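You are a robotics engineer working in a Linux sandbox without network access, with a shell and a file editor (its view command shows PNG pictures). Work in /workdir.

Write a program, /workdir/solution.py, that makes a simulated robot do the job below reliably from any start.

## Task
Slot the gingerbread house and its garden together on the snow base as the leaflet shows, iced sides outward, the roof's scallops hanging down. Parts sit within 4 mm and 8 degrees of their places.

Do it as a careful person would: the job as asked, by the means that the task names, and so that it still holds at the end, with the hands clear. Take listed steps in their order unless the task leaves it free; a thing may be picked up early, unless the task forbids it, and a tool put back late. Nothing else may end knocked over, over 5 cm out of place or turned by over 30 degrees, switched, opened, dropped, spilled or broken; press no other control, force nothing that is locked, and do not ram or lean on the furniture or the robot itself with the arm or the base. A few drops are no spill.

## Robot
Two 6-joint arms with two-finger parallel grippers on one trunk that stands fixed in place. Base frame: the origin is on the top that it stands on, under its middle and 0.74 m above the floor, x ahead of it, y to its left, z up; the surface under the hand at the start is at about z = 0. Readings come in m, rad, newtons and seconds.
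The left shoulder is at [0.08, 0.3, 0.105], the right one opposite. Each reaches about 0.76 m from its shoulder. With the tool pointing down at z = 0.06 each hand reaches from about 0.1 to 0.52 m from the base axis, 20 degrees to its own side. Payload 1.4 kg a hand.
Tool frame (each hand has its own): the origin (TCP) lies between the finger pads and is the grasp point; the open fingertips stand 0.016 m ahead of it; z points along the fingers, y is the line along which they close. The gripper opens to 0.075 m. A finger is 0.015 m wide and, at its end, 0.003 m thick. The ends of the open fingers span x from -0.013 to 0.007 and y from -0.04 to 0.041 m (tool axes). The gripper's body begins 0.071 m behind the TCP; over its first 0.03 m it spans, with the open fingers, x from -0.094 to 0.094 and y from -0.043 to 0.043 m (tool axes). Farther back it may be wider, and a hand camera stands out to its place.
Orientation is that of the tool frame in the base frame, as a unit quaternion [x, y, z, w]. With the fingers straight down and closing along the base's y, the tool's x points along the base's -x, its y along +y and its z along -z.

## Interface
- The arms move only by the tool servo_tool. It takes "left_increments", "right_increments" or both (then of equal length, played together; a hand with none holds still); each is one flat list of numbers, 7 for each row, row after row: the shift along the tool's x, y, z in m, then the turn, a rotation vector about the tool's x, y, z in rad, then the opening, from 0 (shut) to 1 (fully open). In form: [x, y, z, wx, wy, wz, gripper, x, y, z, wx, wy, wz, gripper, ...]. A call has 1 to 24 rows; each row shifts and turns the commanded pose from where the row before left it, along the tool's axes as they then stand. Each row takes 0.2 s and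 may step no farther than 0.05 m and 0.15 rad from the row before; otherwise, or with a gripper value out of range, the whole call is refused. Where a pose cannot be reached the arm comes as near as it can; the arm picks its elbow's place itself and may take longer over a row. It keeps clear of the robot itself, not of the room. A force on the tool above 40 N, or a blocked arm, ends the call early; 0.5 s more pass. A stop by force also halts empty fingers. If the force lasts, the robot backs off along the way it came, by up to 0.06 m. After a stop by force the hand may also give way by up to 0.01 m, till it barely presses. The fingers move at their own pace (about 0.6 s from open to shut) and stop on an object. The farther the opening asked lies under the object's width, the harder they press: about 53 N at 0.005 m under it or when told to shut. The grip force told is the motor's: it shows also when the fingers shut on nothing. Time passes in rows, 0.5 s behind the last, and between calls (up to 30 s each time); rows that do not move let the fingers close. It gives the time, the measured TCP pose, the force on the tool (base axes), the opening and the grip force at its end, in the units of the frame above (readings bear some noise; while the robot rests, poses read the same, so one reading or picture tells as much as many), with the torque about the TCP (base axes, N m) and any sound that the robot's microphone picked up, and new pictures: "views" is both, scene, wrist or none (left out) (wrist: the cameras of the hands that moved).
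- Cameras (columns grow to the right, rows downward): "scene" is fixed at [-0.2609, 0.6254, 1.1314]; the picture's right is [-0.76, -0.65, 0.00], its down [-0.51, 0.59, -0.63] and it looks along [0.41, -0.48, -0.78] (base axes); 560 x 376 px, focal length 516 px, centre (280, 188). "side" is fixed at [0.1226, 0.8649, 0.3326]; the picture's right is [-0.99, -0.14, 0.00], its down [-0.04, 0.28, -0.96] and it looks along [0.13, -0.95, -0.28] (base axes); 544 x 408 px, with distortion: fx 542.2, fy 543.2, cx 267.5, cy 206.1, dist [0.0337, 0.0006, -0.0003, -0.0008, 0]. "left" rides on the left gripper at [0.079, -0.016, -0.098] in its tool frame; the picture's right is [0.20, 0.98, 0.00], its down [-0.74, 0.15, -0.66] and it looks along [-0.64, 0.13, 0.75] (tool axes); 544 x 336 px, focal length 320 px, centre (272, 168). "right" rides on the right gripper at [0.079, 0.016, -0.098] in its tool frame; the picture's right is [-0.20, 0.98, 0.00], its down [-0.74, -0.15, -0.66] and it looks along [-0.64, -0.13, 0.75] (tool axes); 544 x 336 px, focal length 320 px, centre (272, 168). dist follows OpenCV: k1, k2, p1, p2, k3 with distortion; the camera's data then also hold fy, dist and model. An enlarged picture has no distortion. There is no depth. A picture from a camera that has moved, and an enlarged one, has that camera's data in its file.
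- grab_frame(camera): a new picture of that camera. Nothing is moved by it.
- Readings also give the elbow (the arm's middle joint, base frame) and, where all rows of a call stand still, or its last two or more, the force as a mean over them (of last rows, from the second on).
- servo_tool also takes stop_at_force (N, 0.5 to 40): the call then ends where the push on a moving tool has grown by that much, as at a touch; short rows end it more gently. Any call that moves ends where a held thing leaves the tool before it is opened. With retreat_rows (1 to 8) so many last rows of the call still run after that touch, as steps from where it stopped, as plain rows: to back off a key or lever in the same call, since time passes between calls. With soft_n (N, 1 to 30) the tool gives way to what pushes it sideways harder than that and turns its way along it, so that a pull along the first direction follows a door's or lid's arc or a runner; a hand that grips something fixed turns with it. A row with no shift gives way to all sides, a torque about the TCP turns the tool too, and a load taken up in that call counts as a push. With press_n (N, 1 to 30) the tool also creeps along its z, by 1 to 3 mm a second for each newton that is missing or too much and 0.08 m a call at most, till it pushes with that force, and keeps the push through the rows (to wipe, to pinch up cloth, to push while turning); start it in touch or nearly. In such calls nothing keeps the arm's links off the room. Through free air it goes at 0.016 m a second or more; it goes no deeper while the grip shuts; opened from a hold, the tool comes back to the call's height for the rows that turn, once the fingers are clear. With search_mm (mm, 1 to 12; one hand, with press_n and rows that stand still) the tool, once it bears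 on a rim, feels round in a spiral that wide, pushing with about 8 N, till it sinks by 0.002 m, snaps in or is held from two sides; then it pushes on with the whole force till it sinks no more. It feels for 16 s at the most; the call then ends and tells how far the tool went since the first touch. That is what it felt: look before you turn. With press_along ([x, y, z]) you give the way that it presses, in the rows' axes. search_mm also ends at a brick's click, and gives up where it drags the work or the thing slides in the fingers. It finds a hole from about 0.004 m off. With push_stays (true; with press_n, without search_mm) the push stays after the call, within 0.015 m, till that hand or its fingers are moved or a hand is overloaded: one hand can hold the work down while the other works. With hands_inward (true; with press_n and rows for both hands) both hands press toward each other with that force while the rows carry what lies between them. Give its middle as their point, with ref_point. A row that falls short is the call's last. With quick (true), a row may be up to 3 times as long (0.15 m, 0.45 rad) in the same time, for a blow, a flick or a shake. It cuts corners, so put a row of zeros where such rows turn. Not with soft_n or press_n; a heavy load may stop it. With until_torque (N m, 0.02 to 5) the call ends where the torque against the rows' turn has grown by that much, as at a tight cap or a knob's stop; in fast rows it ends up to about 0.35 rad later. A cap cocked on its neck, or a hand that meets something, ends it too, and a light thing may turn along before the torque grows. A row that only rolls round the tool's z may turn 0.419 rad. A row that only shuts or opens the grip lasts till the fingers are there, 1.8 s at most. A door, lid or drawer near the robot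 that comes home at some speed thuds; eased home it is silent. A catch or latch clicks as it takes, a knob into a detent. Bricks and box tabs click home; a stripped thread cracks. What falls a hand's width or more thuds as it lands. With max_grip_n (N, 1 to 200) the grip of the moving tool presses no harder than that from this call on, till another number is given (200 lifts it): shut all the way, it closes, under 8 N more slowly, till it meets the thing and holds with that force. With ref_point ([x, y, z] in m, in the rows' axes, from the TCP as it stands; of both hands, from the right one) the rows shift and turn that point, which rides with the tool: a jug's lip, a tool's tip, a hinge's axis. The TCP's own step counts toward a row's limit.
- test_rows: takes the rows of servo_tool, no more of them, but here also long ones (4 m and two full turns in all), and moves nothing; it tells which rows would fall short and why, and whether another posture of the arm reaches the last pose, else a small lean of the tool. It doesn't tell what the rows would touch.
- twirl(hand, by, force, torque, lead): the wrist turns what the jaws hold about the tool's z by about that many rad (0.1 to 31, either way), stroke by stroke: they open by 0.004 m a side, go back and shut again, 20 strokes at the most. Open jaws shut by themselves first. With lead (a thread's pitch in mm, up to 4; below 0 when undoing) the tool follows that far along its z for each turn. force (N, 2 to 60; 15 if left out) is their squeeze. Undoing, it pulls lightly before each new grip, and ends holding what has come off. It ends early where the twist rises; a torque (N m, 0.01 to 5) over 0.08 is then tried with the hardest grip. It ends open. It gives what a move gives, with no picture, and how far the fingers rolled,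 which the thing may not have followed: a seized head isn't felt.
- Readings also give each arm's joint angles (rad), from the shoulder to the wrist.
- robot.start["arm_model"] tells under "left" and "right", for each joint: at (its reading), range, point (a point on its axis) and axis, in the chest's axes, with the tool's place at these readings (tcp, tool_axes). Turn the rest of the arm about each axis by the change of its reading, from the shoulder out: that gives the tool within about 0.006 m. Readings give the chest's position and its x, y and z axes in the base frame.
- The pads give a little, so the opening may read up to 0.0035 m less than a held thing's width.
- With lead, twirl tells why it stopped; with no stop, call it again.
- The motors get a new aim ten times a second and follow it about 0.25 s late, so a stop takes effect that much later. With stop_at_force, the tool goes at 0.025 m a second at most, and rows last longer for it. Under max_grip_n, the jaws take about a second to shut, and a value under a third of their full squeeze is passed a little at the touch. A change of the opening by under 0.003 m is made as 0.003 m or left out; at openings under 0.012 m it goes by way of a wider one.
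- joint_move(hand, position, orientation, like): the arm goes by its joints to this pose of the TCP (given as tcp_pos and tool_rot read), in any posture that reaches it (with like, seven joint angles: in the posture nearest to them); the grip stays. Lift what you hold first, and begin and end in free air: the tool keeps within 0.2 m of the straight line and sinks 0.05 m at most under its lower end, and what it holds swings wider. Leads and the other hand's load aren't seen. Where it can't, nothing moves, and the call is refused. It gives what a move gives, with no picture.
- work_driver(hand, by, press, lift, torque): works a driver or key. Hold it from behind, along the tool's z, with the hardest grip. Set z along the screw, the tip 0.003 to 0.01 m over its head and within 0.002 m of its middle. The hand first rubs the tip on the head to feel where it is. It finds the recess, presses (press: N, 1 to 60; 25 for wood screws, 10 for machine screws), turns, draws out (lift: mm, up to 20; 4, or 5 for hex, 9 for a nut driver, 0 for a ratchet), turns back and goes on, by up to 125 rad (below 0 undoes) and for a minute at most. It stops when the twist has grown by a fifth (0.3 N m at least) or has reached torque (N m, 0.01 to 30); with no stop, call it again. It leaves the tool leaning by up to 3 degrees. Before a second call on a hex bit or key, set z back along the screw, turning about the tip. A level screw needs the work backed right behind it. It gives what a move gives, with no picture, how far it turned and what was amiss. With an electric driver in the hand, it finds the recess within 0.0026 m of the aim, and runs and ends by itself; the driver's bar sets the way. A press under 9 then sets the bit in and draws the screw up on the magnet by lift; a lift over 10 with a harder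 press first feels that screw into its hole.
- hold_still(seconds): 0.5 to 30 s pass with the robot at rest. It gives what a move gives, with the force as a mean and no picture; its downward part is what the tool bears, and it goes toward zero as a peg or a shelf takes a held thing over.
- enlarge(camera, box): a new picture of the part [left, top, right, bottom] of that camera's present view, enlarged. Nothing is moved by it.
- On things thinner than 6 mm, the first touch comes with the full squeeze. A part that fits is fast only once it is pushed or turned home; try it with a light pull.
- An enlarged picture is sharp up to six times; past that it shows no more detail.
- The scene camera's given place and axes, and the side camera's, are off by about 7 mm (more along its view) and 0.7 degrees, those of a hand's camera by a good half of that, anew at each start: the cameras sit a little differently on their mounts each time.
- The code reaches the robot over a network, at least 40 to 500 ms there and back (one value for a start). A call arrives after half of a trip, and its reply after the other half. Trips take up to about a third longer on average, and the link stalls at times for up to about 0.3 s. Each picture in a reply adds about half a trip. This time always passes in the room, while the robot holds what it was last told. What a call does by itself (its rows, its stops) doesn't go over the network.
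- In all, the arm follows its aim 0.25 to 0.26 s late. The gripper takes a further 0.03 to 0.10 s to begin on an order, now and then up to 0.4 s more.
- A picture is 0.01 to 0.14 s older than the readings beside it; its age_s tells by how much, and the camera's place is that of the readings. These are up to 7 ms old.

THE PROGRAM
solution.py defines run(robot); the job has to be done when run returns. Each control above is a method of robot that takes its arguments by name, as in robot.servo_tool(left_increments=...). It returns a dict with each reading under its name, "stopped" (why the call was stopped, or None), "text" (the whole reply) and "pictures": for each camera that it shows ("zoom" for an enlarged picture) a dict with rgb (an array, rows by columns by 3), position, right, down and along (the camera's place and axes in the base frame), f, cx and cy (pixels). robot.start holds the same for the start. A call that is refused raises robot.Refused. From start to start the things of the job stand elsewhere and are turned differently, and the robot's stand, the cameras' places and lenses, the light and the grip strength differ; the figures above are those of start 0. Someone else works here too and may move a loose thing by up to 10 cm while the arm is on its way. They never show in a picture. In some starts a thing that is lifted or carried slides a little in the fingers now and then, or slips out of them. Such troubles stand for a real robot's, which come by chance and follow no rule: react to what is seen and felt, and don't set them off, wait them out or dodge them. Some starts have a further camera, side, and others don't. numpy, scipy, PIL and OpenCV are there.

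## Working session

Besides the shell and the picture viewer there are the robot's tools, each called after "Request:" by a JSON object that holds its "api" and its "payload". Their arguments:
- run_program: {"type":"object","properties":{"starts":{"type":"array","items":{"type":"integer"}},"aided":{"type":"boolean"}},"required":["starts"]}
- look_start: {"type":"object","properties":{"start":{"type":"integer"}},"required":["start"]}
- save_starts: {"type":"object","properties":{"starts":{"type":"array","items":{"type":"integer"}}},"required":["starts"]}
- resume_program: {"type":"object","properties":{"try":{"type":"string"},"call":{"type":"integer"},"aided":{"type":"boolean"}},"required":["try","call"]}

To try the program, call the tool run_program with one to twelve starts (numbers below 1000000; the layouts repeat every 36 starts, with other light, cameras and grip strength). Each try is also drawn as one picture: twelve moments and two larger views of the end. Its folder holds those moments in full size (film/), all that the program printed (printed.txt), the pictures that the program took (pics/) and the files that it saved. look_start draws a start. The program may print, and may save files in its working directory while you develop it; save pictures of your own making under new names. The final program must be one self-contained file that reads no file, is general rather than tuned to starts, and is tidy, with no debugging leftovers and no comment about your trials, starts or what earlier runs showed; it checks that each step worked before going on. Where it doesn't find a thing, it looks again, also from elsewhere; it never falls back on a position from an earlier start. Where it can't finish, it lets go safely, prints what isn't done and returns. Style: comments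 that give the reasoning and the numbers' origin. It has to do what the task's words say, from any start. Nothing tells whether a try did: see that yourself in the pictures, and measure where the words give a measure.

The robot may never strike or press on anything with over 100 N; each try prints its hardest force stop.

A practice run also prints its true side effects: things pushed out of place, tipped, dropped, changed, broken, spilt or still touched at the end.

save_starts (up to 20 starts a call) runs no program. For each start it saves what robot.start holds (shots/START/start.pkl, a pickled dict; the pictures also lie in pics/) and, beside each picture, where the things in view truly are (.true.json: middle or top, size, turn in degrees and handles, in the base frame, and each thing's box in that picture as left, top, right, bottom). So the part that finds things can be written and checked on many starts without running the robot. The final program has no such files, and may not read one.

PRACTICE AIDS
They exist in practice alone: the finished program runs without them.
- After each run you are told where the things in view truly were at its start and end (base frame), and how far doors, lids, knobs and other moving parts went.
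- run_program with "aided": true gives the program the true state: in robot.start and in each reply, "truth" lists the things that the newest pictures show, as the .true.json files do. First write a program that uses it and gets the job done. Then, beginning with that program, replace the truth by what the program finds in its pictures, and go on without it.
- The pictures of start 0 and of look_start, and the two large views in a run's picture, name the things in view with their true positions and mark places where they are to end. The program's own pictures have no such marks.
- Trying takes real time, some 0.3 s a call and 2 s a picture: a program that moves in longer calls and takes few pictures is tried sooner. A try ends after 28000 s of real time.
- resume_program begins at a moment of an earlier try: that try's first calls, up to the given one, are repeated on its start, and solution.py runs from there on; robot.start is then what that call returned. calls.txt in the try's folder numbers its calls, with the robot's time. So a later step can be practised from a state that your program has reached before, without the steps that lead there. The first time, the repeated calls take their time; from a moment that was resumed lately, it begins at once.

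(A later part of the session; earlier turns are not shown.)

```bash
cd /workdir; cat dev/arm.py dev/plan.py dev/v.py dev/t.py
```

```text
from model import *
#--
# ---------------------------------------------------------------------------------------------------------------
# The robot's body, as balls (x, y, z, radius in mm) that were sized from its outline in pictures.
# ---------------------------------------------------------------------------------------------------------------
LINK_BALLS = np.array([(0, 0, 0, -60, 55), (0, 10, 0, 0, 55)] + [(1, 0, 0, z, 45) for z in (50, 105, 160, 215)]
                      + [(2, 0, 0, 0, 58), (2, 45, 0, 50, 52)] + [(2, x, 0, 60, 42) for x in (100, 150, 200)]
                      + [(3, 0, 0, 0, 48), (3, 35, 0, -30, 45), (3, 68, 0, -74, 44), (4, 0, 0, 0, 44)])


def gripper_balls(hand, opening):
    """The gripper in the tool's frame. The fingers are points on their skin, no farther apart than a part is thick."""
    balls = [(x, y, -83, 25) for x in (-78, -45, -12) for y in (-23, 0, 23)] + [(-44, 0, -135, 36), (-82, 0, -106, 19)]
    balls += [(89, -18 * SIDE[hand], -107, 25)] + [(x, -0.2 * x * SIDE[hand], x / 5 - 130, 14) for x in (0, 20, 40, 60)]
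    for z in (16, 11, 5, -2, -10, -19, -29, -40, -52, -64):
        x0, x1, y0, y1 = (np.interp(z, FINGER[:, 0], FINGER[:, k]) for k in range(1, 5))
        for x in np.linspace(x0, x1, int((x1 - x0) / 13) + 2):
            for y in (y0, np.interp(x, (x0, x1), (0.6 * y1, y1))):
                balls += [(x, side * (y + opening * 500), z, 0) for side in (1, -1)]
    return np.array(balls, float) / 1000


def gripper_shape(opening, margin=0.0):
    """What the gripper hides in a picture."""
    shape = Shape().box(-97, 10, -43, 43, -100, -70, 'unknown').box(-75, -13, -31, 31, -165, -100, 'unknown')
    for side, finger_shape in FINGERS.items():
        for quad in finger_shape.quads:
            shape.face(quad * 1000 + (0, side * opening * 500, 0), 'unknown')
    return shape.done()


LINK_SHAPES = {1: Shape().box(-35, 35, -38, 38, -40, 290, 'unknown').done(),
               2: Shape().box(-40, 250, -35, 35, 0, 95, 'unknown').done(),
               3: Shape().box(-38, 90, -38, 38, -105, 38, 'unknown').done(),
               6: Shape().box(82, 108, -30, 30, -130, -104, 'unknown').box(-15, 85, -18, 18, -135, -115, 'unknown').done()}


class Stopped(Exception):
    """A move or a step did not go as planned."""


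class Arm:
    """Moves one arm by its joints and knows where its tool truly is.

    The readings miss the true pose by several degrees. Offsets of the joints, their flex under the arm's weight, their
    play, and offsets of the base and the tool explain that to about 0.4 mm; every picture refines these numbers."""

    # A joint comes to rest this far (rad) short of its command, give or take 0.003.
    FRICTION = np.array([8, 15, 17, 14, 10, 10.5]) / 1000
    PLAY = 0.003
    # Rows: joint offset (rad), flex (rad per N m), play (rad), base and tool (m, rad).
    GUESS = np.array([[0] * 6, [0, 0.7, 0, 6, 15, 0], [-3, -0.6, -0.4, -0.6, -1, -0.7], [0] * 6, [0] * 6]) / 1000
    DOUBT = np.array([[20, 25, 25, 50, 50, 35], [0, 1, 1, 5, 12, 0], [1, 0.5, 0.5, 0.5, 0.8, 0.8],
                      [12, 12, 5, 15, 15, 15], [1, 1, 1, 6, 6, 6]]) / 1000
    SCATTER = np.diag([0.0004] * 3 + [0.0016] * 3) ** 2
    # Link, mass (kg) and its place: rough figures, since flex is learnt per N m of them.
    MASSES = ((1, 1.3, (0, 0, 0.132)), (2, 1.0, (0.12, 0, 0.05)), (3, 0.85, (0, 0, -0.06)), (5, 0.75, (-0.005, 0, -0.07)))

    def __init__(self, robot, hand):
        self.robot, self.hand, self.stand = robot, hand, np.eye(4)
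        self.errors, self.covariance = self.GUESS.copy(), np.diag(self.DOUBT.ravel() ** 2)
        self.eye = camera_mount(hand)
        self.heading, self.play = np.zeros(6), np.zeros(6)
        self.grip, self.held, self.q = 1.0, None, None
        self.read(robot.start)
        self.command = self.measured
        self.body = Thing(hand, gripper_shape(self.opening), self.tool(), rough=True)

    def read(self, reply):
        """The joint angles are told in steps of 0.1 degrees; the places of tool and elbow (0.1 mm) refine them."""
        hand = self.hand
        q = np.delete(reply[hand + '_joint angles'], 2)
        self.measured = pose(Rot.from_quat(reply[hand + '_tool_rot']).as_matrix(), reply[hand + '_tcp_pos'])
        frames = links(hand, q)
        axes, origins = joint_axes(hand, frames), frames[:, :3, 3]
        J = np.vstack([np.cross(axes, origins[6] - origins[:6]).T * 8, axes.T,
                       np.cross(axes, origins[2] - origins[:6]).T * (8, 8, 0, 0, 0, 0), np.eye(6)])
        miss = np.r_[(self.measured[:3, 3] - origins[6]) * 8, twist(self.measured @ inv(frames[6]))[3:],
                     (reply[hand + '_elbow'] - origins[2]) * 8, np.zeros(6)]
        q = q + np.linalg.lstsq(J, miss, rcond=None)[0]
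        if self.q is not None:
            self.play = np.clip(self.play + (q - self.q) / self.PLAY, -1, 1)
        self.q, self.opening, self.force = q, reply[hand + '_opening'], np.array(reply[hand + '_wrist_force'])

    def weight_torques(self, q):
        frames = links(self.hand, q)
        axes, torques = joint_axes(self.hand, frames), np.zeros(6)
        for link, mass, place in self.MASSES:
            lever = move(frames[link], place) - frames[:link + 1, :3, 3]
            torques[:link + 1] += 9.81 * mass * (axes[:link + 1, 1] * lever[:, 0] - axes[:link + 1, 0] * lever[:, 1])
        return torques

    def frames(self, q):
        """The true frames of joints and tool in the kit's frame, good enough for planning."""
        offset, flex, play, base, tool = self.errors
        frames = self.stand @ screw(base) @ links(self.hand, q + offset + flex * self.weight_torques(self.q))
        frames[..., 6, :, :] = frames[..., 6, :, :] @ screw(tool)
        return frames

    def tool(self, errors=None):
        """The tool's true pose now."""
        offset, flex, play, base, tool = self.errors if errors is None else errors
        true = self.q + offset + flex * self.weight_torques(self.q) + play * self.play
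        return self.stand @ screw(base) @ links(self.hand, true)[6] @ screw(tool)

    def joints(self, T):
        """The readings at which the tool is truly at T, leaving the play aside."""
        offset, flex, play, base, tool = self.errors
        q = inverse_kinematics(self.hand, inv(self.stand @ screw(base)) @ T @ inv(screw(tool))) - offset
        return q - flex * self.weight_torques(q if q.ndim == 1 and np.isfinite(q).all() else self.q)

    def doubt(self):
        """The covariance of the tool's pose, and how that pose depends on the errors."""
        back = inv(self.tool())
        H = np.array([twist(back @ self.tool(self.errors + step.reshape(5, 6))) for step in np.eye(30) * 1e-5]).T / 1e-5
        return H @ self.covariance @ H.T + self.SCATTER, H

    def learn(self, T, covariance):
        """Takes in the tool's pose as a fit found it, which began from tool() and doubt()."""
        before, H = self.doubt()
        gain = self.covariance @ H.T @ np.linalg.inv(before)
        self.errors = self.errors + (gain @ twist(inv(self.tool()) @ T)).reshape(5, 6)
        self.covariance = self.covariance - gain @ (before - covariance) @ gain.T

    def balls(self, q, opening):
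        """Middles and radii of the balls that make up the arm at these joint angles."""
        frames, gripper = self.frames(q), gripper_balls(self.hand, opening)
        frame = frames[..., LINK_BALLS[:, 0], :, :]
        arm = (frame[..., :3, :3] @ LINK_BALLS[:, 1:4, None])[..., 0] / 1000 + frame[..., :3, 3]
        return np.concatenate([arm, move(frames[..., 6, :, :], gripper[:, :3])], -2), np.r_[LINK_BALLS[:, 4] / 1000, gripper[:, 3]]

    def send(self, commands, **options):
        """Plays commanded joint angles, one a row. The robot rounds increments to 4 places, so that is done here too."""
        rows = []
        for q in commands:
            target = links(self.hand, np.clip(q, LOW + 0.01, HIGH - 0.01))[6]
            step = twist(inv(self.command) @ target)
            for T in between(self.command, target, int(max(np.linalg.norm(step[:3]) / 0.048, np.linalg.norm(step[3:]) / 0.145)) + 1):
                row = twist(inv(self.command) @ T).round(4)
                self.command = self.command @ screw(row)
                rows.append([*map(float, row), float(self.grip)])
        for k in range(0, len(rows), 24):
            reply = self.robot.servo_tool(**{self.hand + '_increments': sum(rows[k:k + 24], [])}, **options)
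            self.read(reply)
            if reply['stopped'] or 'out of reach' in reply['text']:
                self.command = self.measured
                raise Stopped(reply['stopped'] or 'out of reach')
        return reply

    def follow(self, path, **options):
        """Leads the joints along a path, each command ahead of its joint by the friction."""
        commands, last = [], self.q
        for q in path:
            self.heading = np.where(np.abs(q - last) > 0.0003, np.sign(q - last), self.heading)
            self.play = np.clip(self.play + (q - last) / self.PLAY, -1, 1)
            commands.append(q + self.FRICTION * self.heading)
            last = q
        self.q = last
        return self.send(commands, **options)

    def slide(self, T, step=0.004, **options):
        """Moves the tool on a straight line, by about `step` a row."""
        way = twist(inv(self.tool()) @ T)
        count = int(max(np.linalg.norm(way[:3]), 0.15 * np.linalg.norm(way[3:])) / step) + 1
        return self.trace(between(self.tool(), T, count), **options)

    def trace(self, poses, **options):
        path = np.array([self.joints(T) for T in poses])
        if slack(path).min() < 0:
            raise Stopped('out of reach')
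        way = np.diff(np.vstack([self.q + self.errors[2] * self.play, path]), axis=0)
        play, steps = self.play, []
        for q, step in zip(path, way):
            play = np.where(np.abs(step) > 0.0015, np.sign(step), play)
            steps.append(q - self.errors[2] * play)
        return self.follow(steps, **options)

    def settle(self, T, point, within=0.001, tries=6):
        """Nudges the joints till `point` (in the tool's frame) and the tool's axes are where T puts them.
        A joint that is right is left slack; one that sticks gets a little more each time."""
        extra = np.zeros(6)
        for k in range(tries + 1):
            miss = twist(inv(self.tool() @ shift(point)) @ T @ shift(point))
            error = self.joints(T) - self.q - self.errors[2] * self.play
            if k == tries or (np.linalg.norm(miss[:3]) < within and np.linalg.norm(miss[3:]) < 8 * within):
                return miss
            way = np.sign(error) * (np.abs(error) > 0.0012)
            before = self.q
            self.send([self.q + (error - self.errors[2] * (way - self.play) + way * (self.FRICTION - 0.001 + extra)) * np.abs(way)])
            extra = np.where((way * (self.q - before) < 0.6 * np.abs(error)) & (way != 0), extra + 0.002, 0)

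    def relax(self, **options):
        return self.send([self.q], **options)

    def open_to(self, width, **options):
        self.grip = min(1.0, width / 0.075)
        return self.send([self.q] * 3, **options)
from arm import *
from scipy.sparse.csgraph import dijkstra
from scipy.spatial.distance import cdist
#--
# ---------------------------------------------------------------------------------------------------------------
# Planning: clearances, routes and grasps.
# ---------------------------------------------------------------------------------------------------------------
LEVERS = np.array([0.42, 0.42, 0.38, 0.28, 0.22, 0.13])  # about how far (m) the hand's outermost bits go per rad
SKINS = {kind: SHAPES[kind].skin() for kind in SHAPES if kind not in ('base', 'board')}


class Balls:
    """An arm that stands still, as an obstacle for the other."""

    def __init__(self, middles, radii):
        self.middles, self.radii = middles, radii
        self.corners = np.vstack([middles - radii[:, None], middles + radii[:, None]])

    def distance(self, points, within):
        result = np.full(len(points), np.inf)
        large = self.radii > 0.02
        for group in (large, ~large):
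            middles, radii = self.middles[group], self.radii[group]
            rows = (np.maximum(middles.min(0) - points, points - middles.max(0)).max(1) < within + radii.max()).nonzero()[0]
            for chunk in np.array_split(rows, len(rows) // 20000 + 1):
                result[chunk] = np.minimum(result[chunk], (cdist(points[chunk], middles) - radii).min(1, initial=np.inf))
        return result


def gaps(points, radii, things, most=0.02):
    """The least gap, up to `most`, between the things and each set of balls (the last two axes of `points`)."""
    flat, radii = points.reshape(-1, 3), np.broadcast_to(radii, points.shape[:-1]).ravel()
    within, gap = radii + most, np.full(len(flat), float(most))
    lows, highs = (flat - within[:, None]).T.copy(), (flat + within[:, None]).T.copy()
    for thing in things:
        box = move(thing.T, thing.shape.corners)
        near = ((lows < box.max(0)[:, None]) & (highs > box.min(0)[:, None])).all(0).nonzero()[0]
        if len(near):
            gap[near] = np.minimum(gap[near], thing.shape.distance(move(inv(thing.T), flat[near]), within[near]) - radii[near])
    return gap.reshape(points.shape[:-1]).min(-1)


def clearance(arm, q, opening, things, load=None, most=0.02):
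    """The least gap for each row of joint angles. `load`: points in the tool's frame that ride along."""
    if not len(q):
        return np.zeros(0)
    points, radii = arm.balls(q, opening)
    if load is not None:
        points, radii = np.concatenate([points, move(arm.frames(q)[:, 6], load)], 1), np.r_[radii, np.zeros(len(load))]
    # The first five balls are the arm's own foot and upper arm, which the hand may swing into.
    hand = np.r_[len(LINK_BALLS):len(LINK_BALLS) + 16, len(LINK_BALLS) + 16:len(radii):5]
    own = np.linalg.norm(points[:, hand, None] - points[:, None, :5], axis=3) - radii[hand, None] - radii[:5]
    return np.minimum(gaps(points[:, 2:], radii[2:], things, most), own.min((1, 2)))


def span(a, b):
    return np.linalg.norm((b - a) * LEVERS, axis=-1)


def route(arm, goal, things, load, margin=0.012):
    """Corners of a short free way in joint space, or None. Edges of a random map are tested only when they are wanted."""
    def gap(q):
        return clearance(arm, q, arm.opening, things, load)
    random = np.random.default_rng(0)
    ends = np.array([arm.q, goal])
    end_gaps = gap(ends)
    for count in (0, 150, 600):
        nodes = ends[0] + random.uniform(-0.1, 1.1, (count, 1)) * (ends[1] - ends[0])
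        nodes = nodes + random.standard_normal((count, 6)) * random.uniform(0.02, 0.16, (count, 1)) / np.maximum(LEVERS, 0.25)
        nodes = nodes[slack(nodes) > 0.06]
        nodes = np.vstack([ends, nodes[gap(nodes) > margin]])
        cost = span(nodes[:, None], nodes) + 0.03
        free = np.zeros(cost.shape, bool)
        for _ in range(150):
            length, previous = dijkstra(cost, indices=0, return_predecessors=True)
            if np.isinf(length[1]):
                break
            way = [1]
            while way[0]:
                way.insert(0, previous[way[0]])
            for i, j in zip(way, way[1:]):
                if not free[i, j]:
                    q = np.linspace(nodes[i], nodes[j], int(cost[i, j] / 0.009))
                    # An end may be tighter than the margin; the way has to widen from there.
                    wanted = np.minimum(margin, (end_gaps - 0.001 + 0.1 * span(q[:, None], ends)).min(1))
                    if (gap(q) < wanted).any():
                        cost[i, j] = cost[j, i] = np.inf
                        break
                    free[i, j] = free[j, i] = True
            else:
                return nodes[way]
    return None


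class Grasps:
    """All ways to hold a kind of part. `poses[k, c]` is the tool in the part's frame for grasp c, turned by the part's
    k-th symmetry. `cost` favours a grip over the part's middle, where a push from below doesn't swivel it."""

    def __init__(self, kind):
        shape = SHAPES[kind]
        self.symmetries = turn(2, np.arange(0, 2 * np.pi - 0.01, 2 * np.pi / dict(stick=24, gumdrop=24, chimney=4, ridge=2).get(kind, 1)))
        across_x, across_z = turn(2, np.pi / 2), turn(0, np.pi / 2)
        # A pinch: its middle (mm), a turn that brings y to its direction, its width, how far (mm) ahead of the TCP, a cost.
        if kind == 'stick':
            pinches = [((0, 0, z), np.eye(4), 10, ahead, abs(z - 42) / 60) for z in (26, 34, 42, 50) for ahead in (6, 12)]
        elif kind == 'gumdrop':
            pinches = [((0, 0, z), np.eye(4), 18, ahead, 0.0) for z in (9, 12) for ahead in (9, 13)]
        elif kind == 'chimney':
            pinches = [((0, 0, z), np.eye(4), 20, ahead, 0.0) for z in (14, 20, 26) for ahead in (7, 12)]
        elif kind == 'ridge':
            pinches = [((x, 0, 4), np.eye(4), 36, ahead, abs(x) / 40 + (ahead > 9) / 3) for x in range(-60, 61, 10) for ahead in (8, 13)]
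            pinches += [((x, y, 4), across_z, 8, 11, 2 + abs(x) / 40) for x in (-67, 67) for y in (-10, 0, 10)]
        else:
            grid = np.stack(np.meshgrid(np.arange(-66, 67, 6), np.arange(6, 118, 6)), -1).reshape(-1, 2)
            inside = -outside(shape.solids[0][0] * 1000, grid)
            pinches = [((0, -u, v), across_x, 7, 7, abs(u) / 30 + max(0, 9 - deep) / 4)
                       for (u, v), deep in zip(grid, inside) if deep > 4.9]
        rolls = (turn(1, np.radians(np.arange(0, 360, 15)))[:, None] @ turn(2, np.array([0, np.pi]))).reshape(-1, 4, 4)
        poses = np.concatenate([shift(np.array(p) / 1000) @ axis @ rolls @ shift(0, 0, -ahead / 1000) for p, axis, _, ahead, _ in pinches])
        width, ahead, cost = (np.repeat([pinch[k] for pinch in pinches], len(rolls)) for k in (2, 3, 4))
        # How far the part reaches back between the fingers: the hand has to back off that much to come free.
        back = -move(inv(poses), SKINS[kind])
        depth = np.where((back[..., 0] > -0.012) & (back[..., 0] < 0.03 + np.maximum(back[..., 2], 0)), back[..., 2], -1).max(1)
        keep = depth < 0.05
        self.poses, self.width, self.depth = self.symmetries[:, None] @ poses[keep], width[keep] / 1000, depth[keep]
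        self.cost = cost[keep] + np.maximum(self.depth - 0.015, 0) * 25
        self.opening = np.minimum(self.width + 0.014, 0.075)


def grasp_costs(arm, grasps, T, rise, things, chosen=None):
    """What it costs this arm to take or leave a part at T with each grasp (inf: it can't). The part is to go straight
    up by `rise`, and the open hand straight back."""
    tools = T @ grasps.poses
    ways = np.stack([tools, tools @ shift(np.outer(grasps.depth + 0.026, (0, 0, -1))), shift(0, 0, rise) @ tools], -3)
    q = arm.joints(ways)
    room = slack(q).min(-1)
    cost = np.where(room > 0.05, 8 * np.maximum(0.2 - room, 0) + 0.4 * (1 + tools[..., 2, 2]), np.inf)
    if chosen is not None:
        cost[:, ~chosen] = np.inf
    for opening in np.unique(grasps.opening):
        for step in (q[..., 0, :], q[..., 1, :], (q[..., 0, :] + q[..., 1, :]) / 2, q[..., 2, :]):
            rows = np.isfinite(cost) & (grasps.opening == opening)
            gap = clearance(arm, step[rows], opening, things, most=0.008)
            cost[rows] += np.where(gap > 0.001, (0.008 - gap) ** 2 * 30000, np.inf)
    return cost
import cv2,numpy as np,pickle,sys
def sheet(ims,cols,path,scale=1):
    ims=[cv2.resize(i,None,fx=scale,fy=scale,interpolation=cv2.INTER_AREA if scale<1 else cv2.INTER_CUBIC) for i in ims]
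    h=max(i.shape[0] for i in ims);w=max(i.shape[1] for i in ims)
    rows=(len(ims)+cols-1)//cols
    S=np.zeros((rows*h,cols*w,3),np.uint8)
    for k,i in enumerate(ims): S[k//cols*h:k//cols*h+i.shape[0],k%cols*w:k%cols*w+i.shape[1]]=i
    cv2.imwrite(path,S)
def lab(rgb,t):
    im=np.ascontiguousarray(rgb[:,:,::-1]);cv2.putText(im,str(t),(4,16),0,.55,(0,255,255),1,cv2.LINE_AA);return im
def overlay(fit,k=0,scale=2):
    p=fit.probes[k];v=p.view
    im=cv2.resize(np.ascontiguousarray(v.rgb[:,:,::-1]),None,fx=scale,fy=scale,interpolation=cv2.INTER_CUBIC)
    if len(p.px):
        at=p.linearise([])[0];found,score=p.peaks(at,1.0)
        good=(score>0.65)&(np.abs(found-at)<1.2)
        for q,g in zip(p.px+p.normal*at[:,None],good):
            cv2.circle(im,tuple(np.rint(((q+0.5)*scale-0.5)*16).astype(int)),16,(0,255,0) if g else (255,0,255),-1,cv2.LINE_AA,4)
    return im
def rectify(view,origin,u,v,ur,vr,ppm=8,grid=10):
    """origin (m), axes; ranges in mm"""
    U,V=np.meshgrid(ur[0]+(np.arange(int((ur[1]-ur[0])*ppm))+.5)/ppm,vr[1]-(np.arange(int((vr[1]-vr[0])*ppm))+.5)/ppm)
    P=np.array(origin)+U[...,None]*np.array(u)/1000+V[...,None]*np.array(v)/1000
    px,z=view.project(P)
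    im=cv2.remap(np.ascontiguousarray(view.rgb[:,:,::-1]),px.astype(np.float32),None,cv2.INTER_CUBIC)
    if grid:
        g=im.copy()
        for a in range(int(np.ceil(ur[0]/grid))*grid,int(ur[1])+1,grid):
            x=int((a-ur[0])*ppm);cv2.line(g,(x,0),(x,im.shape[0]),(255,255,0),1)
        for a in range(int(np.ceil(vr[0]/grid))*grid,int(vr[1])+1,grid):
            y=int((vr[1]-a)*ppm);cv2.line(g,(0,y),(im.shape[1],y),(255,255,0),1)
        im=cv2.addWeighted(im,.65,g,.35,0)
        for a in range(int(np.ceil(ur[0]/grid))*grid,int(ur[1])+1,grid): cv2.putText(im,str(a),(int((a-ur[0])*ppm)+2,12),0,.38,(0,255,255),1)
        for a in range(int(np.ceil(vr[0]/grid))*grid,int(vr[1])+1,grid): cv2.putText(im,str(a),(2,int((vr[1]-a)*ppm)-2),0,.38,(0,255,255),1)
    return im
def plot(series,title='',w=310,h=240,lines=False):
    im=np.full((h,w,3),255,np.uint8)
    X=np.concatenate([s[0] for s in series]);Y=np.concatenate([s[1] for s in series])
    x0,x1,y0,y1=X.min(),X.max()+1e-9,Y.min(),Y.max()+1e-9
    def P(x,y): return (int(34+(x-x0)/(x1-x0)*(w-42)),int(h-18-(y-y0)/(y1-y0)*(h-36)))
    st=10**np.floor(np.log10((y1-y0)/2));st*=5 if (y1-y0)/st>12 else 1
    for y in np.arange(np.ceil(y0/st)*st,y1,st): cv2.line(im,P(x0,y),P(x1,y),(225,225,225));cv2.putText(im,'%.3g'%y,(0,P(x0,y)[1]+4),0,.33,(0,0,0))
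    cv2.putText(im,'%.3g'%x0,(30,h-4),0,.33,(0,0,0));cv2.putText(im,'%.3g'%x1,(w-35,h-4),0,.33,(0,0,0));cv2.putText(im,title,(70,11),0,.4,(0,0,0))
    cols=[(0,0,255),(255,0,0),(0,170,255),(200,200,0),(0,140,0),(200,0,200)]
    for s,c in zip(series,cols):
        pts=[P(x,y) for x,y in zip(*s[:2])]
        for p in pts: cv2.circle(im,p,2,c,-1)
        if lines and len(pts)>1: cv2.polylines(im,[np.array(pts)],False,c)
    return im
from plan import *
import pickle,time
np.set_printoptions(precision=2,suppress=True,linewidth=200)
class R: pass
r=R();r.start=pickle.load(open('../shots/0/start.pkl','rb'))
arms={h:Arm(r,h) for h in SIDE}
fixed=[Thing('room',ROOM),Thing('pole',POLE),Thing('base',SHAPES['base']),Thing('board',SHAPES['board'])]
parts=[Thing(n,SHAPES[n],T) for n,T in RACKED]+[Thing('gumdrop',SHAPES['gumdrop'],at(371,-233,9)),Thing('gumdrop',SHAPES['gumdrop'],at(486,-354,9)),Thing('chimney',SHAPES['chimney'],at(290,-421,10)@turn(1,np.pi/2)@shift(0,0,-.018))]
def roof(s): return at(395,25,27,-90*s)@shift(-LUG/1e3,0,(SLOPE-LUG)/1e3)@turn(1,np.pi/4)@shift(-.0035,0,0)
jobs=[(0,at(395,70,17,-90),.025),(1,at(395,-20,17,90),.025),(5,at(447,25,27,180),.07),(4,at(343,25,27),.07),(2,roof(1),.02),(3,roof(-1),.02),(10,at(395,25,133.3),.02),(13,at(364,25,141.3),.015),(14,at(426,25,141.3),.015),(15,at(395,25,141.3),.015),
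 (11,at(302,51,17),.02),(12,at(302,-1,17),.02),(6,at(288,97,17),.02),(7,at(288,-47,17),.02),(8,at(238,85,17),.02),(9,at(238,-35,17),.02)]
G={}
for k,goal,rise in jobs:
    p=parts[k];t0=time.time()
    if p.name not in G: G[p.name]=Grasps(p.name)
    g=G[p.name];t1=time.time();others=fixed+[x for x in parts if x is not p];out=[]
    for h,a in arms.items():
        c1=grasp_costs(a,g,p.T,.025,others);c2=grasp_costs(a,g,goal,rise,others)
        tot=c1.min(0)+c2.min(0)+g.cost;b=tot.argmin()
        s=f'{h} pick {np.isfinite(c1).sum()} place {np.isfinite(c2).sum()} both {np.isfinite(tot).sum()}'
        if np.isfinite(tot[b]):
            T=g.poses[c2[:,b].argmin(),b];s+=f' best {tot[b]:.2f}={c1[:,b].min():.2f}+{c2[:,b].min():.2f}+{g.cost[b]:.2f} p{T[:3,3]*1e3} z{(goal@T)[:3,2]} x{(goal@T)[:3,0]}'
        out.append(s)
    print(p.name,g.poses.shape[:2],'%.1f %.1f s'%(t1-t0,time.time()-t1));print('   ',out[0]);print('   ',out[1])
    p.T=goal
```

View /workdir/start0/pics/000_scene.png

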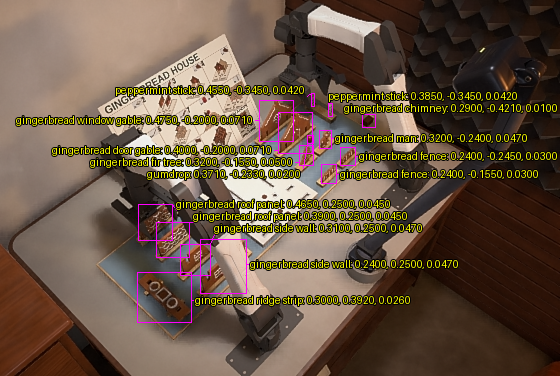

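View /workdir/start0/pics/000_right.png

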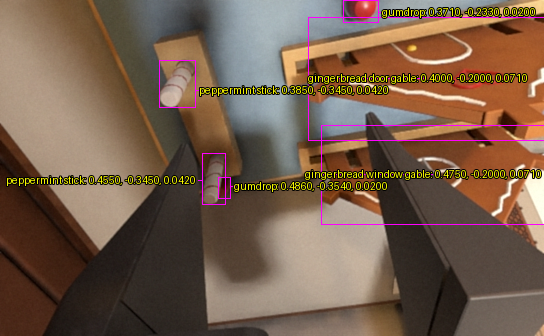

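```bash
cd /workdir; cat dev/x1.py dev/x2.py; cat dev/cal5.py dev/cal2.py; ls runs runs/010* | head -60; python3 -c "
import pickle
s=pickle.load(open('shots/0/start.pkl','rb'))
print({k:(type(v).__name__) for k,v in s.items()})
print({k:v for k,v in s['pictures']['side'].items() if k!='rgb'})
print({k:v for k,v in s['pictures']['left'].items() if k!='rgb'})
"; ls shots/0 shots/0/pics; cat shots/0/pics/*scene*.true.json | head -c 1500
```

```text
np.set_printoptions(precision=4,suppress=True,linewidth=200)
def read(r,h):
    q=np.delete(np.array(r[h+'_joint angles']),2)
    return pose(Rot.from_quat(r[h+'_tool_rot']).as_matrix(), r[h+'_tcp_pos']), q
class A:
    def __init__(s,robot,h):
        s.robot=robot;s.h=h
        s.cmd,_=read(robot.start,h); s.g=1.0
    def rows(s,T,step=0.03,turn=0.1):
        d=T[:3,3]-s.cmd[:3,3]; w=rotvec(T[:3,:3]@s.cmd[:3,:3].T)
        n=max(1,int(np.ceil(max(np.linalg.norm(d)/step,np.linalg.norm(w)/turn))))
        out=[];P=s.cmd
        for i in range(1,n+1):
            Q=pose(rot(w*i/n)@s.cmd[:3,:3],s.cmd[:3,3]+d*i/n)
            if margin(s.h,Q)<0: print('unreachable',i,n,ik(s.h,Q))
            D=inv(P)@Q; out.append(list(D[:3,3])+list(rotvec(D[:3,:3]))+[s.g]);P=Q
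        s.cmd=T
        return out
    def go(s,T,views='none',step=0.03,turn=0.1,quiet=False,**kw):
        rows=s.rows(T,step,turn)
        while rows:
            r=s.robot.servo_tool(**{s.h+'_increments':[float(x) for row in rows[:24] for x in row]},views=views if len(rows)<=24 else 'none',**kw)
            rows=rows[24:]
        M,q=read(r,s.h)
        if not quiet: print(s.h,r['t'],'err mm',(M[:3,3]-T[:3,3])*1e3,'deg',np.degrees(rotvec(M[:3,:3]@T[:3,:3].T)),'dq',(q-ik(s.h,T))*1e3,'F',r[s.h+'_wrist_force'],r['stopped'])
        s.last=r
        return r
def tl(h,p,yaw=0,tilt=0):
    az=np.arctan2(p[1]-0.3*SIDE[h],p[0]-0.06)
    return pose(rz(az)@ry(-np.radians(tilt))@rz(-az)@rz(np.radians(yaw))@DOWN,p)
CAM={}
for h in SIDE:
    s=SIDE[h]
    r_=np.array([0.2*s,0.98,0]);a_=np.array([-0.64,0.13*s,0.75]);r_/=np.linalg.norm(r_);a_-=r_*(r_@a_);a_/=np.linalg.norm(a_)
    CAM[h]=pose(np.array([r_,np.cross(a_,r_),a_]).T,(0.079,-0.016*s,-0.098))
def lookat(h,c,t,zmin=0.15,pix=(272,90),q0=None):
    c=np.array(c,float);t=np.array(t,float)
    a=(t-c)/np.linalg.norm(t-c)
    u=np.array([(pix[0]-272)/320.5,(pix[1]-168)/320.5,1]);u/=np.linalg.norm(u)
    R0=Rot.align_vectors([a],[u])[0].as_matrix()
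    best=None
    for ang in np.radians(np.arange(0,360,5)):
        T=pose(rot(a*ang)@R0,c)@inv(CAM[h])
        m=margin(h,T)
        pts=np.array([[0,.04,.016],[0,-.04,.016],[.094,0,-.07],[-.094,0,-.07],[.11,0,-.1]])@T[:3,:3].T+T[:3,3]
        sc=min(m,0.3)+3*min(0,pts[:,2].min()-zmin)
        if q0 is not None and m>0: sc-=0.02*np.abs(ik(h,T)-q0).sum()
        if best is None or sc>best[0]: best=(sc,m,pts[:,2].min(),T)
    return best
def jgo(s,T,views='none'):
    q0=ik(s.h,s.cmd);q1=ik(s.h,T)
    n=max(1,int(np.ceil(np.abs(q1-q0).sum()/0.12)))
    rows=[]
    for i in range(1,n+1): rows+=s.rows(fk(s.h,q0+(q1-q0)*i/n),0.045,0.14)
    while rows:
        r=s.robot.servo_tool(**{s.h+'_increments':[float(x) for row in rows[:24] for x in row]},views=views if len(rows)<=24 else 'none')
        if r['stopped']: print('STOP',r['stopped'])
        rows=rows[24:]
    s.last=r
    return r
A.jgo=jgo
import pickle
def run(robot):
    L=A(robot,'left');R=A(robot,'right');AR={'left':L,'right':R}
    L.cmd=pose(DOWN,(0.4,0.295,0.13));R.cmd=pose(DOWN,(0.4,-0.295,0.13))
    L.go(tl('left',(0.38,0.30,0.22),0,30),quiet=True);R.go(tl('right',(0.38,-0.30,0.22),0,30),quiet=True)
    for h in AR: AR[h].jgo(tl(h,(0.36,0.17*SIDE[h],0.2),0,35))
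    q0={h:ik(h,AR[h].cmd) for h in AR}
    log=[]
    def send(tag,ds):
        kw={}
        for h,a in AR.items():
            rows=[]
            for d in ds: rows+=a.rows(fk(h,q0[h]+np.array(d)/1000),.049,.149)
            kw[h+'_increments']=[float(x) for r in rows for x in r]
        r=robot.servo_tool(**kw)
        log.append((tag,ds,{k:v for k,v in r.items() if k not in('pictures','text')}))
    one=np.ones(6)
    send('pre',[-20*one,-40*one,-60*one,-40*one,-20*one,0*one])
    for k in range(1,60): send('up1',[k*one])
    for k in range(4): send('hold',[59*one]*10)
    for k in range(59,-50,-2): send('down2',[k*one])
    # same target approached again and again
    for k in range(8):
        send('back',[-50*one,-70*one]);send('again',[-50*one,-30*one,-10*one,0*one]+([0*one]*4 if k>=4 else []))
    for k in range(8):
        send('back',[-50*one,-70*one]);send('again_slow',[x*one for x in np.r_[-50,-30,np.linspace(-20,0,12)]])
    # pulses
    for amp in(2,4,6,8,10,12):
        for k in range(6): send('pulse%d'%amp,[amp*one,0*one])
    for k in range(10):
        t=k*1.0
        send('dither',[(t+20+(-1)**i*a)*one for i,a in enumerate(np.linspace(26,0,23))])
    pickle.dump((q0,log),open('log.pkl','wb'))
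exec(open('cal4.py').read().split('for h in SIDE')[0])
from v import *
st=pickle.load(open('../shots/11/start.pkl','rb'))
ims=[]
for r,h in enumerate(SIDE):
    T0=pose(Rot.from_quat(st[h+'_tool_rot']).as_matrix(),st[h+'_tcp_pos']);X=T0@inv(pose(DOWN,(.4,.295*SIDE[h],.13)));print(T0)
    D=[o for o in out if o[0]==h]
    Q=np.array([o[2] for o in D]);G=np.array([grav(h,q) for q in Q]);E=np.array([o[2]-ik(h,X@fk(h,o[3])) for o in D]);M=np.array([o[3]-o[4] for o in D])
    for X,n in((G,'G'),(Q,'q')):
      for j in range(6):
        x=X[:,j] if j or n=='q' else G[:,1]
        ims.append(plot([(x[m],E[m,j]*1e3) for m in(M[:,j]>.06,M[:,j]<-.06,(M[:,j]>0)&(M[:,j]<=.06),(M[:,j]<=0)&(M[:,j]>=-.06))],f'{h} j{j+1} vs {n}'))
sheet(ims,6,'/tmp/a.png')
for s in(0,1,2,3,4,5,6,7,8,10,11,12):
    st=pickle.load(open(f'../shots/{s}/start.pkl','rb'));print(s,*[st[h+k] for h in SIDE for k in('_tcp_pos','_tool_rot')])
from model import *
from v import *
import json,os
np.set_printoptions(precision=2,suppress=True,linewidth=200)
Z=[16,14,6,-4,-16,-30,-45,-60]
# per level: xh, xl, yi, yo
F=np.array([[6,-4,0,1.5],[7,-6,0,3],[7.3,-13,0,4],[7.6,-22,0,6],[8,-32,0.4,10],[8.6,-46,1,15],[9.3,-64,1.6,21],[10,-90,2,27]],float)
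F0=F.copy()
def finger(F,s):
    sh=Shape()
    rings=[np.array([(xh,s*yi,z),(xh,s*yo,z),(xl,s*(yi+min(3,yo-yi)),z),(xl,s*yi,z)])[::int(s)] for (xh,xl,yi,yo),z in zip(F[::-1],Z[::-1])]
    normals=[np.tile((0.,0,-1),(4,1))]
    for low,high in zip(rings,rings[1:]):
        out=np.cross(np.roll(low+high,-1,0)-low-high,high-low);normals.append(out/np.linalg.norm(out,axis=1)[:,None])
    normals.append(-normals[0])
    for k,ring in enumerate(rings):
        for i in range(4):
            j=(i+1)%4
            if k:
                sh.edge(ring[i],ring[j],normals[k][i],normals[k+1][i],True)
                sh.face([rings[k-1][i],rings[k-1][j],ring[j],ring[j]],'finger');sh.face([rings[k-1][i],ring[j],ring[i],ring[i]],'finger')
                sh.edge(rings[k-1][j],ring[j],normals[k][i],normals[k][j],True)
    sh.face(rings[-1],'finger');sh.face(rings[0][::-1],'finger')
    return sh.done()
def things(F,op): return [Thing('f',finger(F,s),pose(None,(0,s*op/2,0))) for s in(1,-1)]
groups=[]
for s in [0,1,3,4,5,6,7,8,10,12,13,14,15,16,17,18,19,36,37,38,45]:
    st=pickle.load(open(f'../shots/{s}/start.pkl','rb'))
    for h in SIDE:
        cam=Thing('cam',None,camera_mount(h));groups.append((cam,h,[(View(st['pictures'][h],cam),st[h+'_opening'])]))
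log=pickle.load(open('../runs/009_start11/log.pkl','rb'))
for h in SIDE:
    cam=Thing('cam',None,camera_mount(h));ls=[l for l in log if l[1]==h];groups.append((cam,h,[(View(l[2],cam),l[3][h+'_opening']) for l in ls[:18]]))
SP=[.003,.003,.003,.005,.005,.005]
for it in range(7):
    fits=[]
    for cam,h,vs in groups:
        f=Fit([(v,things(F,op)) for v,op in vs],[cam],[Tie(cam,None,camera_mount(h),SP)]).run(20 if it<2 else 5);fits.append(f)
    n=F.size;H=np.eye(n+6*len(groups))*1e-6;H[:n,:n]=np.eye(n)/2**2;g=np.zeros(len(H));g[:n]=(F0-F).ravel()/2**2
    alt=[things(F+.01*np.eye(n)[j].reshape(F.shape),0) for j in range(n)]
    for gi,(cam,h,vs) in enumerate(groups):
        r,P=Tie(cam,None,camera_mount(h),SP).linearise([cam]);sl=slice(n+6*gi,n+6*gi+6);H[sl,sl]+=P.T@P;g[sl]-=P.T@r
        for v,op in vs:
            th=things(F,op);p=Probes(v,th,10,1,th,1500)
            at,Jc=p.linearise([cam]);J=np.zeros((len(at),len(H)));J[:,sl]=Jc
            for k in np.unique(p.owner):
                m=p.owner==k;E=th[k].shape.edges;a=E[:,0];d=E[:,1]-a
                s=np.clip(np.einsum('nek,ek->ne',p.local[m][:,None]-a,d)/(d*d).sum(1),0,1)
                e=np.linalg.norm(p.local[m][:,None]-a-s[...,None]*d,axis=2).argmin(1);s=s[np.arange(len(e)),e]
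                for j in range(n):
                    E2=alt[j][k].shape.edges;q=E2[e,0]+s[:,None]*(E2[e,1]-E2[e,0])
                    J[m,j]=np.einsum('ij,ij->i',p.normal[m],v.project(move(th[k].T,q))[0]-p.px[m])/.01
            sp=[5,4,3,2,1.5,1,1][it]
            found,score=p.peaks(at,sp);w=score**6/(1+((found-at)/sp)**2)**2*.2
            H+=J.T@(J*w[:,None]);g+=J.T@(w*(found-at))
    C=np.linalg.inv(H);d=C@g
    F+=d[:n].reshape(F.shape)
    for gi,(cam,h,vs) in enumerate(groups): cam.T=cam.T@screw(d[n+6*gi:n+6*gi+6])
    print(it,np.mean([f.support()[1] for f in fits]))
print(np.c_[Z,F,np.sqrt(np.diag(C)[:n]).reshape(F.shape)])
E=np.array([twist(inv(camera_mount(h))@cam.T)*1e3 for cam,h,vs in groups]);print(E.mean(0),E.std(0));print(E[-2:])
sheet([overlay(f,0,1) for f in fits[:5]]+[overlay(fits[-2],k,1) for k in(3,4,5)]+[overlay(fits[-1],3,1)],3,'/tmp/a.png')
runs:
002_start1
003_start0
005_start11
006_start11
007_start11
008_start11
008_start18
009_start11
010_start0
010_start11

runs/010_start0:
calls.txt
film
film.png
log.pkl
pics
printed.txt
solution.py

runs/010_start11:
calls.txt
film
film.png
log.pkl
pics
printed.txt
solution.py
{'stopped': 'NoneType', 'text': 'str', 't': 'float', 'left_tcp_pos': 'list', 'left_tool_rot': 'list', 'left_wrist_force': 'list', 'left_wrist_torque': 'list', 'left_opening': 'float', 'left_finger_force': 'float', 'left_joint angles': 'list', 'left_elbow': 'list', 'right_tcp_pos': 'list', 'right_tool_rot': 'list', 'right_wrist_force': 'list', 'right_wrist_torque': 'list', 'right_opening': 'float', 'right_finger_force': 'float', 'right_joint angles': 'list', 'right_elbow': 'list', 'chest position': 'list', 'chest axes': 'list', 'pictures': 'dict', 'arm_model': 'dict'}
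{'position': array([0.1226, 0.8649, 0.3326]), 'right': array([-0.9902, -0.1399,  0.    ]), 'down': array([-0.039 ,  0.2762, -0.9603]), 'along': array([ 0.1343, -0.9509, -0.2789]), 'f': 542.2, 'cx': 267.5, 'cy': 206.1, 'fy': 543.2, 'dist': array([ 0.0337,  0.0006, -0.0003, -0.0008,  0.    ]), 'model': 'radial', 'age_s': 0.036}
{'position': array([0.3188, 0.2791, 0.2105]), 'right': array([-0.2071,  0.9782, -0.0126]), 'down': array([0.7395, 0.1651, 0.6526]), 'along': array([ 0.6405,  0.1258, -0.7576]), 'f': 320.5, 'cx': 272.0, 'cy': 168.0, 'age_s': 0.042}
shots/0:
pics
start.pkl

shots/0/pics:
000_left.json
000_left.png
000_left.true.json
000_right.json
000_right.png
000_right.true.json
000_scene.json
000_scene.png
000_scene.true.json
000_side.json
000_side.png
000_side.true.json
{"time_s": 0.0, "things": [{"name": "gingerbread side wall", "centre": [0.24, 0.25, 0.047], "size": [0.14, 0.007, 0.07], "yaw": -90.0, "tilt": 0, "foot_top_z": [0.012, 0.082], "box": [200, 239, 246, 293]}, {"name": "gingerbread side wall", "centre": [0.31, 0.25, 0.047], "size": [0.14, 0.007, 0.07], "yaw": -90.0, "tilt": 0, "foot_top_z": [0.012, 0.082], "box": [180, 244, 210, 275]}, {"name": "gingerbread door gable", "centre": [0.4, -0.2, 0.071], "size": [0.148, 0.007, 0.118], "yaw": -90.0, "tilt": 0, "foot_top_z": [0.012, 0.13], "box": [278, 112, 312, 153]}, {"name": "gingerbread window gable", "centre": [0.475, -0.2, 0.071], "size": [0.148, 0.007, 0.118], "yaw": -90.0, "tilt": 0, "foot_top_z": [0.012, 0.13], "box": [259, 100, 293, 141]}, {"name": "gingerbread roof panel", "centre": [0.39, 0.25, 0.045], "size": [0.15, 0.007, 0.066], "yaw": -90.0, "tilt": 0, "foot_top_z": [0.012, 0.078], "box": [156, 222, 189, 257]}, {"name": "gingerbread roof panel", "centre": [0.465, 0.25, 0.045], "size": [0.15, 0.007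, 0.066], "yaw": -90.0, "tilt": 0, "foot_top_z": [0.012, 0.078], "box": [138, 204, 172, 240]}, {"name": "gingerbread ridge strip", "centre": [0.3, 0.392, 0.026], "size": [0.036, 0.15, 0.014], "yaw": -90.0, "tilt": 0, "foot_top_z": [0.019, 0.033], "box": [137, 272, 191, 322]}, {"name": "gingerbread chimney", "centre": [0.29, -0.421, 0.01], "size": [0.02, 0.02, 0.036], "yaw": -2.0, "tilt": 90, "foot_top_z": [0.0, 0.02], "box": [362, 114, 375, 127]}, {"name": "gumdrop", "centre": [
```

```bash
cd /workdir; python3 -c "
import pickle,numpy as np
np.set_printoptions(precision=4,suppress=True,linewidth=200)
log=pickle.load(open('runs/008_start11/log.pkl','rb'))
for l in log[:7]:
    print(l[0],l[1],l[2]['rgb'].shape,{k:v for k,v in l[2].items() if k!='rgb'})
"; grep -n enlarge runs/008_start11/solution.py | head; head -5 runs/008_start11/calls.txt | cut -c1-250; cat runs/010_start0/printed.txt | head
```

```text
sc scene (376, 560, 3) {'position': array([-0.0895, -0.0055,  0.6214]), 'right': array([-0.0774, -0.997 ,  0.    ]), 'down': array([-0.8638,  0.0671, -0.4994]), 'along': array([ 0.4979, -0.0387, -0.8664]), 'f': 275.2, 'cx': 280.0, 'cy': 188.0, 'age_s': 0.04}
sc scene (376, 560, 3) {'position': array([-0.0895, -0.0055,  0.6214]), 'right': array([-0.0774, -0.997 ,  0.    ]), 'down': array([-0.8638,  0.0671, -0.4994]), 'along': array([ 0.4979, -0.0387, -0.8664]), 'f': 1521.5, 'cx': 360.2, 'cy': 215.6, 'age_s': 0.046}
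sc scene (376, 560, 3) {'position': array([-0.0895, -0.0055,  0.6214]), 'right': array([-0.0774, -0.997 ,  0.    ]), 'down': array([-0.8638,  0.0671, -0.4994]), 'along': array([ 0.4979, -0.0387, -0.8664]), 'f': 1521.5, 'cx': 371.2, 'cy': 464.5, 'age_s': 0.043}
sc scene (376, 560, 3) {'position': array([-0.0895, -0.0055,  0.6214]), 'right': array([-0.0774, -0.997 ,  0.    ]), 'down': array([-0.8638,  0.0671, -0.4994]), 'along': array([ 0.4979, -0.0387, -0.8664]), 'f': 1521.5, 'cx': -76.6, 'cy': 282.0, 'age_s': 0.049}
sc scene (376, 560, 3) {'position': array([-0.0895, -0.0055,  0.6214]), 'right': array([-0.0774, -0.997 ,  0.    ]), 'down': array([-0.8638,  0.0671, -0.4994]), 'along': array([ 0.4979, -0.0387, -0.8664]), 'f': 1521.5, 'cx': -26.9, 'cy': 586.1, 'age_s': 0.023}
sc scene (376, 560, 3) {'position': array([-0.0895, -0.0055,  0.6214]), 'right': array([-0.0774, -0.997 ,  0.    ]), 'down': array([-0.8638,  0.0671, -0.4994]), 'along': array([ 0.4979, -0.0387, -0.8664]), 'f': 1521.5, 'cx': -347.6, 'cy': 519.8, 'age_s': 0.039}
sc scene (376, 560, 3) {'position': array([-0.0895, -0.0055,  0.6214]), 'right': array([-0.0774, -0.997 ,  0.    ]), 'down': array([-0.8638,  0.0671, -0.4994]), 'along': array([ 0.4979, -0.0387, -0.8664]), 'f': 1521.5, 'cx': 918.6, 'cy': 215.6, 'age_s': 0.036}
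140:            r=robot.enlarge(camera=h,box=[u,v,u+int(W/z),v+int(H/z)]); log.append((tag,h,r['pictures']['zoom']))
1 1.8 s servo_tool
2 3.7 s servo_tool
3 5.5 s servo_tool
4 7.3 s servo_tool
5 7.4 s grab_frame
```

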